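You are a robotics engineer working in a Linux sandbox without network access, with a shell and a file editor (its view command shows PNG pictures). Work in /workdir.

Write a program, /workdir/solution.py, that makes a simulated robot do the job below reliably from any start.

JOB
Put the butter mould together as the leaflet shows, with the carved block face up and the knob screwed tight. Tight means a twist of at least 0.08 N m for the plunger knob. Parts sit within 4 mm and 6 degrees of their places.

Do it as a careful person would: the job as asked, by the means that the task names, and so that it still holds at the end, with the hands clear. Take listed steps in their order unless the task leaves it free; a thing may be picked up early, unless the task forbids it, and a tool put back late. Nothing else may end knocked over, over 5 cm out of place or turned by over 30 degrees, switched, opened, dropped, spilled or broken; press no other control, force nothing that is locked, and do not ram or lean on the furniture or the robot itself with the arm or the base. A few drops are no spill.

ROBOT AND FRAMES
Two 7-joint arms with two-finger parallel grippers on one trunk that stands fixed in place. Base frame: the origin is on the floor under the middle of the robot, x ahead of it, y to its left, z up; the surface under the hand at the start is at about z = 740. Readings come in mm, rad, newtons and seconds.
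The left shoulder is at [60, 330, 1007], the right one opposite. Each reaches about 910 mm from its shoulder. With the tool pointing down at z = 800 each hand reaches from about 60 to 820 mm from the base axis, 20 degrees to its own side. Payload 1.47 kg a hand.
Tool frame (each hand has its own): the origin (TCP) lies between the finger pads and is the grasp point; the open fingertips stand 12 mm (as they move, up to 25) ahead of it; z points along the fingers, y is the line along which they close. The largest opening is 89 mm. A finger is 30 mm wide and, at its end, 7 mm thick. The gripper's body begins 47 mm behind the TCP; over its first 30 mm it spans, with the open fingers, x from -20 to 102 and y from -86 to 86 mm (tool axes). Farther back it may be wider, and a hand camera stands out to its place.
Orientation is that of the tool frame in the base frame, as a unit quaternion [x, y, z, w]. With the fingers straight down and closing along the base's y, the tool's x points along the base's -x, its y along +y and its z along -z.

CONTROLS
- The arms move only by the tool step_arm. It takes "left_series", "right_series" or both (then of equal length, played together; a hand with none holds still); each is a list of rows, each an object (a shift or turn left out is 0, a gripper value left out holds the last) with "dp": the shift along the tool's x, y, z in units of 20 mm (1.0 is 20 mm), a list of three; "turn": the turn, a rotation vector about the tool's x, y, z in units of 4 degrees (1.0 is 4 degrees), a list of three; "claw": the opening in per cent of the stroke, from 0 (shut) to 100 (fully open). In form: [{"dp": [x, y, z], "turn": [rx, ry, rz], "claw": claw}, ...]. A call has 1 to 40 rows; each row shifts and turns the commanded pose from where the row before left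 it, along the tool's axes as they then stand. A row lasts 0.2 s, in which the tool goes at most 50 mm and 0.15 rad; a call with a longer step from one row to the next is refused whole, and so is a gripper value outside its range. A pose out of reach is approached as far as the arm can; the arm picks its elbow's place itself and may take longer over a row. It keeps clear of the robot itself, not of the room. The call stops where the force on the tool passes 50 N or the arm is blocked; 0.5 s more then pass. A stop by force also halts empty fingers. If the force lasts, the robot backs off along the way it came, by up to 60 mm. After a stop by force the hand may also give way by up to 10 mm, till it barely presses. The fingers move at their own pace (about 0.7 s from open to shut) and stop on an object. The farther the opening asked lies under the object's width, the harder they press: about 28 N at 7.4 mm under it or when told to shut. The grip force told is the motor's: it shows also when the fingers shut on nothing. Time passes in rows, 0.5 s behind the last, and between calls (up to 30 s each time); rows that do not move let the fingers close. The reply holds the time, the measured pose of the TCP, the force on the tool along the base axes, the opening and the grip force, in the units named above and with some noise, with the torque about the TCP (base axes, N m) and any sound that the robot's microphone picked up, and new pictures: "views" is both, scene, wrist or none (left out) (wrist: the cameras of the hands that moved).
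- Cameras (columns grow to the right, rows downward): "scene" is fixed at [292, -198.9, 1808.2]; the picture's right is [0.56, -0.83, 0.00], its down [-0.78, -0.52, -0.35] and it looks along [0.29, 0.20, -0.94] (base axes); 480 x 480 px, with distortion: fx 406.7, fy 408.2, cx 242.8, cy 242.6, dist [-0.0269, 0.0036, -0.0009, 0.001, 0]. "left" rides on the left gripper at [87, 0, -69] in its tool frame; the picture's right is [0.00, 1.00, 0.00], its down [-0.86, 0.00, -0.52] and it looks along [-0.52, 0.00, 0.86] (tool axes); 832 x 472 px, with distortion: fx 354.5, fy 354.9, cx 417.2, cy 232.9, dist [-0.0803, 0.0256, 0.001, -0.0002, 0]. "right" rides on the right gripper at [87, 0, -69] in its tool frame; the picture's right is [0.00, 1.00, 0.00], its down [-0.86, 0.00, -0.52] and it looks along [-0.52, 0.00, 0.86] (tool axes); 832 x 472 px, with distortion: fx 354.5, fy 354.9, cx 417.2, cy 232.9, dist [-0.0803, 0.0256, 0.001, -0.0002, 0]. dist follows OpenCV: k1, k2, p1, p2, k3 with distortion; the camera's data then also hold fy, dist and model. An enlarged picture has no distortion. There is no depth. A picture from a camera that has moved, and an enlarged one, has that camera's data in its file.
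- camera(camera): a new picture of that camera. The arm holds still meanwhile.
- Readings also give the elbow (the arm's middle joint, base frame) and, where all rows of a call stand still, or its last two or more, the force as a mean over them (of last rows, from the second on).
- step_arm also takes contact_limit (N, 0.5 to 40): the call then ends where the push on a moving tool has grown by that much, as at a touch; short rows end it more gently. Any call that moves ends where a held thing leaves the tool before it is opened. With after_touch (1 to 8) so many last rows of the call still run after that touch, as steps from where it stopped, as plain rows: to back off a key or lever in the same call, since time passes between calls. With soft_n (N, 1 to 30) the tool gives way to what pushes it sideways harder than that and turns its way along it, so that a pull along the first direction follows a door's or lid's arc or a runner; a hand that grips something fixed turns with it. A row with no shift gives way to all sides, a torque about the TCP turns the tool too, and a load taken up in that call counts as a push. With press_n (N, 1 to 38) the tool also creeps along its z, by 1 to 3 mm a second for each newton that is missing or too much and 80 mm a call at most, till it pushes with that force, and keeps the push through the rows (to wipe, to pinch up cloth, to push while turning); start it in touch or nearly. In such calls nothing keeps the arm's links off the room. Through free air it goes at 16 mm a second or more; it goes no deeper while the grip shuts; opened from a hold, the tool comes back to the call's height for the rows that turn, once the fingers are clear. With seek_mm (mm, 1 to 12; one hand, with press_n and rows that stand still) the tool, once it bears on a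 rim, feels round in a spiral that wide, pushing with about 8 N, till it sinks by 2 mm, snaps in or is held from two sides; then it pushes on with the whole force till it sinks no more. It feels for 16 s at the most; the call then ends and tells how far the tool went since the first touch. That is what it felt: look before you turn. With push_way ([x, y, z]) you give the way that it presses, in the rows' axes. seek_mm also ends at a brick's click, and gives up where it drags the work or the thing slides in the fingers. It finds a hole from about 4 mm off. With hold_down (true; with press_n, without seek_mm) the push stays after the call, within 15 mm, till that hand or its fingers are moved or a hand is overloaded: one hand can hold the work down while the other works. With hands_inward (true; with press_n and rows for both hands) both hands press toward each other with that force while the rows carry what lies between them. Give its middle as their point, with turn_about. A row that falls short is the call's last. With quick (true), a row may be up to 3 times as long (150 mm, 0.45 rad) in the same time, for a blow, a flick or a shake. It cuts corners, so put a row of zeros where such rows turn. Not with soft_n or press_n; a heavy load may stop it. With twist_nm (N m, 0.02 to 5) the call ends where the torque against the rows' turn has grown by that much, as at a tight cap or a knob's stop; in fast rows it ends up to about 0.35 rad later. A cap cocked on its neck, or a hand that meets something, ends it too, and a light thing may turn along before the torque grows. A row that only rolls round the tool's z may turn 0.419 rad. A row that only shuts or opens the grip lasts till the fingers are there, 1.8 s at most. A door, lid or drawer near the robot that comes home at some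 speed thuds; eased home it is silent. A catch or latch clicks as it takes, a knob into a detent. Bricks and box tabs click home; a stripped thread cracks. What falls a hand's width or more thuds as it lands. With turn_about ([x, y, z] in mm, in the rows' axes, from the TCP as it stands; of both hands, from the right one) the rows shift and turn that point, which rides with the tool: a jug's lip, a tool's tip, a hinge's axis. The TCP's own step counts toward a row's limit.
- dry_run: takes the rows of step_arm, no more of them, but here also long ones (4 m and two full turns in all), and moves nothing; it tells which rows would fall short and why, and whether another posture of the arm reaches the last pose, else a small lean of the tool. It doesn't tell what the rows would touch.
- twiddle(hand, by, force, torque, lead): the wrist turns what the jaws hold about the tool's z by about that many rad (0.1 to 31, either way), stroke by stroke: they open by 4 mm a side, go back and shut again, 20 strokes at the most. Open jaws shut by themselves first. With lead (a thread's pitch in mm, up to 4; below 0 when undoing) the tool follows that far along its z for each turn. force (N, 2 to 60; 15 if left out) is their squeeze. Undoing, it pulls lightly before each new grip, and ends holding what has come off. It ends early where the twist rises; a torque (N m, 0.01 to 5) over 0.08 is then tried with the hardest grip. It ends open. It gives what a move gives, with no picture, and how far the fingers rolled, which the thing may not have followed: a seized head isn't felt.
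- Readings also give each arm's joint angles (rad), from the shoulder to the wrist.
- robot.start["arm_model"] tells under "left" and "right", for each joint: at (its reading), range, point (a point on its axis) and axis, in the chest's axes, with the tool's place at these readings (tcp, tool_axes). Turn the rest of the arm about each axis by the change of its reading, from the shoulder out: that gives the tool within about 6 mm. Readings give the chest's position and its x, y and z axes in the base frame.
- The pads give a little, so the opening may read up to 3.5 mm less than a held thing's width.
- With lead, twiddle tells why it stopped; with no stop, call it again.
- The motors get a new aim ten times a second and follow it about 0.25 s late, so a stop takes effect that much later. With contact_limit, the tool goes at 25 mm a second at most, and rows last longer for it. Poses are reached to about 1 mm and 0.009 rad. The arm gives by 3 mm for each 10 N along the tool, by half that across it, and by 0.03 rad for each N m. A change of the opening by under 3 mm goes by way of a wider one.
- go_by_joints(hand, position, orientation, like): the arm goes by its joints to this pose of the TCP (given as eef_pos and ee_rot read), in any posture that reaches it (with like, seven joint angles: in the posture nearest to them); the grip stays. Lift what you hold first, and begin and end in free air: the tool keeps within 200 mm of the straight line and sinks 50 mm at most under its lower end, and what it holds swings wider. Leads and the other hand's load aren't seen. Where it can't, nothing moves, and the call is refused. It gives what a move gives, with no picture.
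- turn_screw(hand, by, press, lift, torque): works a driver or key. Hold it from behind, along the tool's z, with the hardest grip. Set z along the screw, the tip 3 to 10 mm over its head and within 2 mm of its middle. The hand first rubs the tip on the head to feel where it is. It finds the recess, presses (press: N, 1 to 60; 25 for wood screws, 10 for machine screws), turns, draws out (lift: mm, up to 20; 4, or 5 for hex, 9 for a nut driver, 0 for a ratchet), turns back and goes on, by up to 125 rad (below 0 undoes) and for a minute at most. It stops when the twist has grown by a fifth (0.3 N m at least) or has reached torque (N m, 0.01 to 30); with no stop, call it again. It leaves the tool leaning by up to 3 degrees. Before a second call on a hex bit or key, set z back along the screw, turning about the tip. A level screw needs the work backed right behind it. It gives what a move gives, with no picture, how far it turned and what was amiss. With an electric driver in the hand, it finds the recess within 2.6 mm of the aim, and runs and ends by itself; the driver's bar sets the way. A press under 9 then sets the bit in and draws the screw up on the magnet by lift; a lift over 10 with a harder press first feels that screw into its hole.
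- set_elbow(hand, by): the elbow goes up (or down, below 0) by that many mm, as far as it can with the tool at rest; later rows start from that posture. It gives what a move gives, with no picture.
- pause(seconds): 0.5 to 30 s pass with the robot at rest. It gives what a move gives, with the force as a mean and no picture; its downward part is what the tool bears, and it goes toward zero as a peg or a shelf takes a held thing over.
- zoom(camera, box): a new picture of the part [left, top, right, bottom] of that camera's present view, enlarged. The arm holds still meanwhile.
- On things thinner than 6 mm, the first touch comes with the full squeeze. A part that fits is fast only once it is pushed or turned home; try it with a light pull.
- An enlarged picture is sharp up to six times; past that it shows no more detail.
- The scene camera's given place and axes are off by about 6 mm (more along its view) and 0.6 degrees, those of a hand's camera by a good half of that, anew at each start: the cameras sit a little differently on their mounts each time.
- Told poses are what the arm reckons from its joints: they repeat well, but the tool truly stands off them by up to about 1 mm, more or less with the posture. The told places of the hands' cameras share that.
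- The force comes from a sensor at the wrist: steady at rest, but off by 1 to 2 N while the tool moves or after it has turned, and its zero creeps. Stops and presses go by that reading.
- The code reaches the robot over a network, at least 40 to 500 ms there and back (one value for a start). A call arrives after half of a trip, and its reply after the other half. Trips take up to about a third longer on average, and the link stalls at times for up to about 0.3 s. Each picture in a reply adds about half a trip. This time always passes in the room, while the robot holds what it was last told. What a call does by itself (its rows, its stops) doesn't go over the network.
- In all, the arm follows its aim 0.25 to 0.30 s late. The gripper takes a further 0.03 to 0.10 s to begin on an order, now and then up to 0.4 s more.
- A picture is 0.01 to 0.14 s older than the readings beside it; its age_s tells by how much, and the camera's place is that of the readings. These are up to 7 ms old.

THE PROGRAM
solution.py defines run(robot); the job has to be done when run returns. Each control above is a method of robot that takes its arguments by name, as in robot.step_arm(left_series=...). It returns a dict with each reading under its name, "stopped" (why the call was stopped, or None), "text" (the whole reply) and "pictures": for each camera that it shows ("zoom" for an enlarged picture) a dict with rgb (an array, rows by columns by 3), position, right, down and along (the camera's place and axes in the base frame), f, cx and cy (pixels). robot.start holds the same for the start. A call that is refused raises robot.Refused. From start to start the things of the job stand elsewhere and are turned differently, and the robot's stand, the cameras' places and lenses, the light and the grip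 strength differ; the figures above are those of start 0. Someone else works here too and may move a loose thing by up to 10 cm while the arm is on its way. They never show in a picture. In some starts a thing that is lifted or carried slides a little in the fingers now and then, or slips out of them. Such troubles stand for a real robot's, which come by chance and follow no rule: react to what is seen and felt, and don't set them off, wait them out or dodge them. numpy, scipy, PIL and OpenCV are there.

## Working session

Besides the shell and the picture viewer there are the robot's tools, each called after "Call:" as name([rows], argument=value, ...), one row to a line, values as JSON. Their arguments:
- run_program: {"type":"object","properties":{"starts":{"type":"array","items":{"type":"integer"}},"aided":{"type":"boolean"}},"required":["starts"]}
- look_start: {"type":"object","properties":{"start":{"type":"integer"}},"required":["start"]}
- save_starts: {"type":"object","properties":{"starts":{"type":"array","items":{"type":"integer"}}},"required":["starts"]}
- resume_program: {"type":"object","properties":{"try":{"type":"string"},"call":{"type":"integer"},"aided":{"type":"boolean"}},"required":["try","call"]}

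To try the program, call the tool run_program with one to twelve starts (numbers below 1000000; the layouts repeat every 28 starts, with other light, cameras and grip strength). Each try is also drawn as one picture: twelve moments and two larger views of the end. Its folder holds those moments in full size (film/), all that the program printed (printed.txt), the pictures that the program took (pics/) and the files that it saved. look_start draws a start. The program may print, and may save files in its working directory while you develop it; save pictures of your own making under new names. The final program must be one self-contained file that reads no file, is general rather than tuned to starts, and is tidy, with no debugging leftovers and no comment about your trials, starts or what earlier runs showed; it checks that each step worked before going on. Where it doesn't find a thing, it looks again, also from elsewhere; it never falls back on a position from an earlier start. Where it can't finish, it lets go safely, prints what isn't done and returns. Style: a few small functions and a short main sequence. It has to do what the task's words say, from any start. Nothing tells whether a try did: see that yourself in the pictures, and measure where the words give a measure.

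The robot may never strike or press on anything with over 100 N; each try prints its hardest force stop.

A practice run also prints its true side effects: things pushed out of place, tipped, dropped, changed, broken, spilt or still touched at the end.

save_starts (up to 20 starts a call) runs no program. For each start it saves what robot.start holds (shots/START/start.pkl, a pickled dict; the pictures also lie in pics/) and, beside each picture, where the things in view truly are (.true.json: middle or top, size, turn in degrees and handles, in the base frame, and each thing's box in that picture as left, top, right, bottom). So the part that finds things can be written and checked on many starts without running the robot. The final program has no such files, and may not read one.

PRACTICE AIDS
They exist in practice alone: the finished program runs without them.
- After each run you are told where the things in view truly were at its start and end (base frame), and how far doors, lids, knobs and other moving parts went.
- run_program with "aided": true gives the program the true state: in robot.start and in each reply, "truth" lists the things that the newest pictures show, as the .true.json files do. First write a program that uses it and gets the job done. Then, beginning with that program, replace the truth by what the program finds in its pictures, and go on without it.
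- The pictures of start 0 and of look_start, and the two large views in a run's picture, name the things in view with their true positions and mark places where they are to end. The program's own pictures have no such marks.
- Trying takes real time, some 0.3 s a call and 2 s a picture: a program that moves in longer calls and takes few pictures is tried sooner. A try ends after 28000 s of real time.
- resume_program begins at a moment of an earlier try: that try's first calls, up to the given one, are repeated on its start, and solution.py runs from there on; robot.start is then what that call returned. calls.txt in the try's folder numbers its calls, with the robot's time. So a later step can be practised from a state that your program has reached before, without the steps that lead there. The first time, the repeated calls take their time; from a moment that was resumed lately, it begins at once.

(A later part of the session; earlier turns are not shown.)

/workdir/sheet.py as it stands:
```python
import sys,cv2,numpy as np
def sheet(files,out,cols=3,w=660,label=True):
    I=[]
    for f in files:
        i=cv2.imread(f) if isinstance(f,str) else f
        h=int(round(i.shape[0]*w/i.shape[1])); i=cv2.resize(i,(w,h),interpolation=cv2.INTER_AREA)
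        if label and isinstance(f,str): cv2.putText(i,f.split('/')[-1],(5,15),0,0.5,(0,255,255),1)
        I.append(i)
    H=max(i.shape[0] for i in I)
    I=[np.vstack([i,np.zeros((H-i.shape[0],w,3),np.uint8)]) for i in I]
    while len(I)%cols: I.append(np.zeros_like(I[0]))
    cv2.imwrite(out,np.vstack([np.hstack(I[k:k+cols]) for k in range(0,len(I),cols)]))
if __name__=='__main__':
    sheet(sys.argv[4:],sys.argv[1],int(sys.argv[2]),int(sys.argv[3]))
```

Call:
run_program(starts=[0,8,11,18,19,22,23,24,26], aided=true)

```text
start 0: the program ran to its end; ended at 38 s after 20 calls; force stops 0; side effects: none; picture: runs/011_start0/film.png
truly, at the start (base frame, mm): mould base middle [442.0, 132.0, 755.0], turned 17.0 degrees; carved block middle [669.0, -183.0, 748.0], turned 4.0 degrees; long side middle [693.0, 319.0, 776.0], turned 88.0 degrees; end piece middle [593.0, 323.0, 778.0], turned -92.0 degrees; mould yoke middle [849.0, -292.0, 769.0], turned 94.0 degrees; long side middle [743.0, 318.0, 776.0], turned 88.0 degrees; end piece middle [643.0, 321.0, 778.0], turned -92.0 degrees; mould yoke middle [749.0, -327.0, 769.0], turned -83.0 degrees; butter plunger middle [723.0, 97.0, 779.0], turned 87.0 degrees; plunger knob middle [340.0, -225.0, 759.0], turned 0.0 degrees; drying rest middle [668.0, 320.0, 752.0], turned -92.0 degrees
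truly, at the end (base frame, mm): mould base middle [442.0, 132.0, 755.0], turned 17.0 degrees; carved block middle [669.0, -183.0, 748.0], turned 4.0 degrees; long side middle [693.0, 319.0, 776.0], turned 88.0 degrees; end piece middle [593.0, 323.0, 778.0], turned -92.0 degrees; mould yoke middle [849.0, -292.0, 769.0], turned 94.0 degrees; long side middle [743.0, 318.0, 776.0], turned 88.0 degrees; end piece middle [643.0, 321.0, 778.0], turned -92.0 degrees; mould yoke middle [749.0, -327.0, 769.0], turned -83.0 degrees; butter plunger middle [723.0, 97.0, 779.0], turned 87.0 degrees; plunger knob middle [340.0, -225.0, 759.0], turned 0.0 degrees; drying rest middle [668.0, 320.0, 752.0], turned -92.0 degrees
48.67283368110657 [{'name': 'leaflet', 'centre': [912.0, 84.0, 873.0], 'size': [420.0, 193.0, 265.0], 'yaw': -93.0, 'tilt': 0, 'foot_top_z': [740.0, 1005.0]}]

start 8: the program ran to its end; ended at 40 s after 20 calls; force stops 0; side effects: none; picture: runs/011_start8/film.png
truly, at the start (base frame, mm): mould base middle [689.0, -41.0, 755.0], turned -99.0 degrees; carved block middle [441.0, -30.0, 748.0], turned 57.0 degrees; long side middle [662.0, 273.0, 776.0], turned 51.0 degrees; end piece middle [583.0, 336.0, 778.0], turned -129.0 degrees; mould yoke middle [443.0, -206.0, 769.0], turned -129.0 degrees; long side middle [701.0, 242.0, 776.0], turned 51.0 degrees; end piece middle [622.0, 305.0, 778.0], turned -129.0 degrees; mould yoke middle [583.0, -430.0, 769.0], turned 115.0 degrees; butter plunger middle [834.0, -271.0, 779.0], turned 172.0 degrees; plunger knob middle [711.0, -420.0, 759.0], turned -52.0 degrees; drying rest middle [642.0, 289.0, 752.0], turned -129.0 degrees
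truly, at the end (base frame, mm): mould base middle [689.0, -41.0, 755.0], turned -99.0 degrees; carved block middle [441.0, -30.0, 748.0], turned 57.0 degrees; long side middle [662.0, 273.0, 776.0], turned 51.0 degrees; end piece middle [583.0, 336.0, 778.0], turned -129.0 degrees; mould yoke middle [443.0, -206.0, 769.0], turned -129.0 degrees; long side middle [701.0, 242.0, 776.0], turned 51.0 degrees; end piece middle [622.0, 305.0, 778.0], turned -129.0 degrees; mould yoke middle [583.0, -430.0, 769.0], turned 115.0 degrees; butter plunger middle [834.0, -271.0, 779.0], turned 172.0 degrees; plunger knob middle [711.0, -420.0, 759.0], turned -52.0 degrees; drying rest middle [642.0, 289.0, 752.0], turned -129.0 degrees
50.499154567718506 [{'name': 'leaflet', 'centre': [912.0, 11.0, 873.0], 'size': [420.0, 193.0, 265.0], 'yaw': -88.0, 'tilt': 0, 'foot_top_z': [740.0, 1005.0]}]

start 11: the program ran to its end; ended at 46 s after 20 calls; force stops 0; side effects: none; picture: runs/011_start11/film.png
truly, at the start (base frame, mm): mould base middle [627.0, 31.0, 755.0], turned -81.0 degrees; carved block middle [410.0, 35.0, 748.0], turned -61.0 degrees; long side middle [608.0, 285.0, 776.0], turned 121.0 degrees; end piece middle [522.0, 233.0, 778.0], turned -59.0 degrees; mould yoke middle [631.0, -170.0, 769.0], turned 144.0 degrees; long side middle [650.0, 311.0, 776.0], turned 121.0 degrees; end piece middle [565.0, 259.0, 778.0], turned -59.0 degrees; mould yoke middle [494.0, -305.0, 769.0], turned 32.0 degrees; butter plunger middle [783.0, -392.0, 779.0], turned -9.0 degrees; plunger knob middle [448.0, -170.0, 759.0], turned 178.0 degrees
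truly, at the end (base frame, mm): mould base middle [627.0, 31.0, 755.0], turned -81.0 degrees; carved block middle [410.0, 35.0, 748.0], turned -61.0 degrees; long side middle [608.0, 285.0, 776.0], turned 121.0 degrees; end piece middle [522.0, 233.0, 778.0], turned -59.0 degrees; mould yoke middle [631.0, -170.0, 769.0], turned 144.0 degrees; long side middle [650.0, 311.0, 776.0], turned 121.0 degrees; end piece middle [565.0, 259.0, 778.0], turned -59.0 degrees; mould yoke middle [494.0, -305.0, 769.0], turned 32.0 degrees; butter plunger middle [783.0, -392.0, 779.0], turned -9.0 degrees; plunger knob middle [448.0, -170.0, 759.0], turned 178.0 degrees; drying rest middle [586.0, 272.0, 752.0], turned -59.0 degrees
56.487661600112915 [{'name': 'leaflet', 'centre': [933.0, 129.0, 873.0], 'size': [420.0, 193.0, 265.0], 'yaw': -89.0, 'tilt': 0, 'foot_top_z': [740.0, 1005.0]}]

start 18: the program ran to its end; ended at 39 s after 20 calls; force stops 0; side effects: none; picture: runs/011_start18/film.png
truly, at the start (base frame, mm): mould base middle [501.0, 109.0, 755.0], turned 156.0 degrees; carved block middle [896.0, -163.0, 748.0], turned -105.0 degrees; long side middle [663.0, 330.0, 776.0], turned 55.0 degrees; end piece middle [581.0, 386.0, 778.0], turned -125.0 degrees; mould yoke middle [719.0, 48.0, 769.0], turned 83.0 degrees; long side middle [704.0, 301.0, 776.0], turned 55.0 degrees; end piece middle [622.0, 358.0, 778.0], turned -125.0 degrees; mould yoke middle [419.0, -275.0, 769.0], turned -78.0 degrees; butter plunger middle [640.0, -203.0, 779.0], turned 144.0 degrees; plunger knob middle [800.0, -317.0, 759.0], turned 89.0 degrees; drying rest middle [642.0, 344.0, 752.0], turned -125.0 degrees
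truly, at the end (base frame, mm): mould base middle [501.0, 109.0, 755.0], turned 156.0 degrees; carved block middle [896.0, -163.0, 748.0], turned -105.0 degrees; long side middle [663.0, 330.0, 776.0], turned 55.0 degrees; end piece middle [581.0, 386.0, 778.0], turned -125.0 degrees; mould yoke middle [719.0, 48.0, 769.0], turned 83.0 degrees; long side middle [704.0, 301.0, 776.0], turned 55.0 degrees; end piece middle [622.0, 358.0, 778.0], turned -125.0 degrees; mould yoke middle [419.0, -275.0, 769.0], turned -78.0 degrees; butter plunger middle [640.0, -203.0, 779.0], turned 144.0 degrees; plunger knob middle [800.0, -317.0, 759.0], turned 89.0 degrees; drying rest middle [642.0, 344.0, 752.0], turned -125.0 degrees
49.58445477485657 [{'name': 'leaflet', 'centre': [904.0, 131.0, 873.0], 'size': [420.0, 193.0, 265.0], 'yaw': -97.0, 'tilt': 0, 'foot_top_z': [740.0, 1005.0]}]

start 19: the program ran to its end; ended at 38 s after 20 calls; force stops 0; side effects: none; picture: runs/011_start19/film.png
truly, at the start (base frame, mm): mould base middle [659.0, 112.0, 755.0], turned -177.0 degrees; carved block middle [515.0, -93.0, 748.0], turned -46.0 degrees; long side middle [639.0, 344.0, 776.0], turned 60.0 degrees; end piece middle [552.0, 394.0, 778.0], turned -120.0 degrees; mould yoke middle [597.0, -258.0, 769.0], turned 19.0 degrees; long side middle [682.0, 319.0, 776.0], turned 60.0 degrees; end piece middle [595.0, 369.0, 778.0], turned -120.0 degrees; mould yoke middle [606.0, -336.0, 769.0], turned 142.0 degrees; butter plunger middle [740.0, -176.0, 779.0], turned 90.0 degrees; plunger knob middle [803.0, -297.0, 759.0], turned 68.0 degrees
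truly, at the end (base frame, mm): mould base middle [659.0, 112.0, 755.0], turned -177.0 degrees; carved block middle [515.0, -93.0, 748.0], turned -46.0 degrees; long side middle [639.0, 344.0, 776.0], turned 60.0 degrees; end piece middle [552.0, 394.0, 778.0], turned -120.0 degrees; mould yoke middle [597.0, -258.0, 769.0], turned 19.0 degrees; long side middle [682.0, 319.0, 776.0], turned 60.0 degrees; end piece middle [595.0, 369.0, 778.0], turned -120.0 degrees; mould yoke middle [606.0, -336.0, 769.0], turned 142.0 degrees; butter plunger middle [740.0, -176.0, 779.0], turned 90.0 degrees; plunger knob middle [803.0, -297.0, 759.0], turned 68.0 degrees; drying rest middle [617.0, 356.0, 752.0], turned -120.0 degrees
48.710301637649536 [{'name': 'leaflet', 'centre': [934.0, 66.0, 873.0], 'size': [420.0, 193.0, 265.0], 'yaw': -81.0, 'tilt': 0, 'foot_top_z': [740.0, 1005.0]}]

start 22: the program ran to its end; ended at 41 s after 20 calls; force stops 0; side effects: none; picture: runs/011_start22/film.png
truly, at the start (base frame, mm): mould base middle [626.0, -9.0, 755.0], turned 61.0 degrees; carved block middle [840.0, 21.0, 748.0], turned -27.0 degrees; long side middle [701.0, 247.0, 776.0], turned 54.0 degrees; end piece middle [620.0, 306.0, 778.0], turned -126.0 degrees; mould yoke middle [454.0, -316.0, 769.0], turned -100.0 degrees; long side middle [741.0, 218.0, 776.0], turned 54.0 degrees; end piece middle [661.0, 277.0, 778.0], turned -126.0 degrees; mould yoke middle [827.0, -326.0, 769.0], turned 7.0 degrees; butter plunger middle [765.0, -422.0, 779.0], turned -31.0 degrees; plunger knob middle [841.0, -122.0, 759.0], turned 18.0 degrees
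truly, at the end (base frame, mm): mould base middle [626.0, -9.0, 755.0], turned 61.0 degrees; carved block middle [840.0, 21.0, 748.0], turned -27.0 degrees; long side middle [701.0, 247.0, 776.0], turned 54.0 degrees; end piece middle [620.0, 306.0, 778.0], turned -126.0 degrees; mould yoke middle [454.0, -316.0, 769.0], turned -100.0 degrees; long side middle [741.0, 218.0, 776.0], turned 54.0 degrees; end piece middle [661.0, 277.0, 778.0], turned -126.0 degrees; mould yoke middle [827.0, -326.0, 769.0], turned 7.0 degrees; butter plunger middle [765.0, -422.0, 779.0], turned -31.0 degrees; plunger knob middle [841.0, -122.0, 759.0], turned 18.0 degrees; drying rest middle [681.0, 262.0, 752.0], turned -126.0 degrees
52.72396898269653 []

start 23: the program ran to its end; ended at 47 s after 20 calls; force stops 0; side effects: none; picture: runs/011_start23/film.png
truly, at the start (base frame, mm): mould base middle [747.0, 100.0, 755.0], turned 174.0 degrees; carved block middle [665.0, -119.0, 748.0], turned 30.0 degrees; long side middle [636.0, 327.0, 776.0], turned 92.0 degrees; end piece middle [536.0, 324.0, 778.0], turned -88.0 degrees; mould yoke middle [545.0, -311.0, 769.0], turned 175.0 degrees; long side middle [686.0, 328.0, 776.0], turned 92.0 degrees; end piece middle [586.0, 325.0, 778.0], turned -88.0 degrees; mould yoke middle [655.0, -288.0, 769.0], turned 99.0 degrees; butter plunger middle [537.0, 97.0, 779.0], turned 32.0 degrees; plunger knob middle [493.0, -99.0, 759.0], turned 122.0 degrees; drying rest middle [611.0, 326.0, 752.0], turned -88.0 degrees
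truly, at the end (base frame, mm): mould base middle [747.0, 100.0, 755.0], turned 174.0 degrees; carved block middle [665.0, -119.0, 748.0], turned 30.0 degrees; long side middle [636.0, 327.0, 776.0], turned 92.0 degrees; end piece middle [536.0, 324.0, 778.0], turned -88.0 degrees; mould yoke middle [545.0, -311.0, 769.0], turned 175.0 degrees; long side middle [686.0, 328.0, 776.0], turned 92.0 degrees; end piece middle [586.0, 325.0, 778.0], turned -88.0 degrees; mould yoke middle [655.0, -288.0, 769.0], turned 99.0 degrees; butter plunger middle [537.0, 97.0, 779.0], turned 32.0 degrees; plunger knob middle [493.0, -99.0, 759.0], turned 122.0 degrees; drying rest middle [611.0, 326.0, 752.0], turned -88.0 degrees
53.32028675079346 []

start 24: the program ran to its end; ended at 48 s after 20 calls; force stops 0; side effects: none; picture: runs/011_start24/film.png
truly, at the start (base frame, mm): mould base middle [459.0, 242.0, 755.0], turned -169.0 degrees; carved block middle [693.0, 161.0, 748.0], turned -126.0 degrees; long side middle [628.0, 437.0, 776.0], turned 63.0 degrees; end piece middle [538.0, 482.0, 778.0], turned -117.0 degrees; mould yoke middle [717.0, -146.0, 769.0], turned 116.0 degrees; long side middle [672.0, 414.0, 776.0], turned 63.0 degrees; end piece middle [583.0, 459.0, 778.0], turned -117.0 degrees; mould yoke middle [502.0, -145.0, 769.0], turned -85.0 degrees; butter plunger middle [616.0, -27.0, 779.0], turned -42.0 degrees; plunger knob middle [564.0, -237.0, 759.0], turned -22.0 degrees; drying rest middle [605.0, 448.0, 752.0], turned -117.0 degrees
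truly, at the end (base frame, mm): mould base middle [459.0, 242.0, 755.0], turned -169.0 degrees; carved block middle [693.0, 161.0, 748.0], turned -126.0 degrees; long side middle [628.0, 437.0, 776.0], turned 63.0 degrees; end piece middle [538.0, 482.0, 778.0], turned -117.0 degrees; mould yoke middle [717.0, -146.0, 769.0], turned 116.0 degrees; long side middle [672.0, 414.0, 776.0], turned 63.0 degrees; end piece middle [583.0, 459.0, 778.0], turned -117.0 degrees; mould yoke middle [502.0, -145.0, 769.0], turned -85.0 degrees; butter plunger middle [616.0, -27.0, 779.0], turned -42.0 degrees; plunger knob middle [564.0, -237.0, 759.0], turned -22.0 degrees; drying rest middle [605.0, 448.0, 752.0], turned -117.0 degrees
55.74483799934387 [{'name': 'leaflet', 'centre': [898.0, 238.0, 873.0], 'size': [420.0, 193.0, 265.0], 'yaw': -85.0, 'tilt': 0, 'foot_top_z': [740.0, 1005.0]}]

start 26: the program ran to its end; ended at 44 s after 20 calls; force stops 0; side effects: none; picture: runs/011_start26/film.png
truly, at the start (base frame, mm): mould base middle [497.0, -94.0, 755.0], turned -165.0 degrees; carved block middle [562.0, -257.0, 748.0], turned 26.0 degrees; long side middle [647.0, 226.0, 776.0], turned 61.0 degrees; end piece middle [559.0, 275.0, 778.0], turned -119.0 degrees; mould yoke middle [542.0, -387.0, 769.0], turned -23.0 degrees; long side middle [691.0, 202.0, 776.0], turned 61.0 degrees; end piece middle [603.0, 250.0, 778.0], turned -119.0 degrees; mould yoke middle [578.0, -489.0, 769.0], turned -9.0 degrees; butter plunger middle [728.0, -309.0, 779.0], turned 112.0 degrees; plunger knob middle [773.0, -441.0, 759.0], turned 89.0 degrees; drying rest middle [625.0, 238.0, 752.0], turned -119.0 degrees
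truly, at the end (base frame, mm): mould base middle [497.0, -94.0, 755.0], turned -165.0 degrees; carved block middle [562.0, -257.0, 748.0], turned 26.0 degrees; long side middle [647.0, 226.0, 776.0], turned 61.0 degrees; end piece middle [559.0, 275.0, 778.0], turned -119.0 degrees; mould yoke middle [542.0, -387.0, 769.0], turned -23.0 degrees; long side middle [691.0, 202.0, 776.0], turned 61.0 degrees; end piece middle [603.0, 250.0, 778.0], turned -119.0 degrees; mould yoke middle [578.0, -489.0, 769.0], turned -9.0 degrees; butter plunger middle [728.0, -309.0, 779.0], turned 112.0 degrees; plunger knob middle [773.0, -441.0, 759.0], turned 89.0 degrees; drying rest middle [625.0, 238.0, 752.0], turned -119.0 degrees
45.29629707336426 [{'name': 'leaflet', 'centre': [921.0, -142.0, 873.0], 'size': [420.0, 193.0, 265.0], 'yaw': -86.0, 'tilt': 0, 'foot_top_z': [740.0, 1005.0]}]
```

```bash
cd /workdir; cat > lab.py <<'EOF'
import pickle,numpy as np,cv2,glob
from sheet import sheet
np.set_printoptions(precision=3,suppress=True,linewidth=200)
def chroma(rgb):
    f=cv2.GaussianBlur(rgb.astype(np.float32),(0,0),0.8)+4
    return np.log(f[...,0]/f[...,1]),np.log(f[...,1]/f[...,2]),f[...,1]
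I=[]
for f in ['runs/010_start4','runs/011_start18']:
    S=pickle.load(open(f+'/survey.pkl','rb'))
    for k in [2,3,4,5] if f.endswith('4') else [0,2,6,7]:
        n,r=S[k]; I.append(r['pictures'][n]['rgb'][:,:,::-1].copy())
sheet(I,'v/a.png',2,700)
for s in range(0,28,2):
    d=pickle.load(open(f'shots/{s}/start.pkl','rb'))
    c=d['pictures']['right']; a,b,g=chroma(c['rgb'])
    m=np.percentile(a,25); t=abs(a-m)<0.06
    w=a>m+0.25
    print(s,np.percentile(a[t],[2,50,98]),np.percentile(b[t],[2,50,98]),np.percentile(g[t],[2,50,98]).round(),'wood',np.percentile(a[w]-m,[5,50,95]),np.percentile(b[w]-np.median(b[t]),[5,50,95]),'finger',np.median(g[400:420,200:220]).round(),np.median(a[400:420,200:220]-m).round(2))
EOF
python3 lab.py
```

```text
0 [-0.207 -0.183 -0.153] [0.062 0.082 0.103] [ 96. 136. 153.] wood [0.266 0.323 0.416] [0.023 0.072 0.145] finger 29.0 0.16
2 [-0.173 -0.152 -0.123] [0.107 0.124 0.139] [ 97. 134. 151.] wood [0.265 0.349 0.471] [0.024 0.096 0.206] finger 44.0 0.17
4 [-0.222 -0.2   -0.172] [0.102 0.12  0.137] [ 88. 125. 138.] wood [0.274 0.333 0.444] [0.031 0.08  0.174] finger 45.0 0.15
6 [-0.235 -0.215 -0.189] [0.021 0.036 0.052] [ 96. 133. 149.] wood [0.264 0.348 0.473] [0.03  0.095 0.194] finger 41.0 0.17
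8 [-0.194 -0.174 -0.148] [0.078 0.095 0.112] [103. 142. 158.] wood [0.258 0.333 0.449] [0.009 0.085 0.173] finger 46.0 0.15
10 [-0.217 -0.197 -0.17 ] [0.063 0.077 0.094] [104. 140. 154.] wood [0.259 0.347 0.563] [0.011 0.087 0.221] finger 41.0 0.15
12 [-0.175 -0.151 -0.126] [0.115 0.135 0.157] [108. 149. 171.] wood [0.264 0.323 0.466] [0.024 0.085 0.189] finger 45.0 0.16
14 [-0.256 -0.233 -0.206] [0.063 0.081 0.096] [ 94. 134. 148.] wood [0.287 0.33  0.456] [0.037 0.073 0.172] finger 37.0 0.15
16 [-0.195 -0.174 -0.147] [0.081 0.097 0.114] [ 94. 129. 143.] wood [0.272 0.331 0.435] [0.027 0.082 0.157] finger 38.0 0.15
18 [-0.162 -0.14  -0.112] [0.11  0.131 0.15 ] [ 99. 149. 162.] wood [0.256 0.34  0.578] [0.027 0.086 0.25 ] finger 44.0 0.16
20 [-0.199 -0.175 -0.144] [0.095 0.115 0.137] [ 87. 124. 145.] wood [0.277 0.328 0.439] [0.03  0.082 0.163] finger 36.0 0.14
22 [-0.207 -0.186 -0.161] [0.079 0.098 0.115] [149. 206. 240.] wood [0.256 0.324 0.463] [0.04  0.091 0.196] finger 65.0 0.15
24 [-0.205 -0.184 -0.156] [0.071 0.088 0.103] [104. 144. 160.] wood [0.271 0.32  0.436] [0.031 0.066 0.152] finger 54.0 0.17
26 [-0.169 -0.146 -0.116] [0.133 0.155 0.176] [100. 141. 158.] wood [0.264 0.322 0.441] [0.018 0.072 0.166] finger 35.0 0.16
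```

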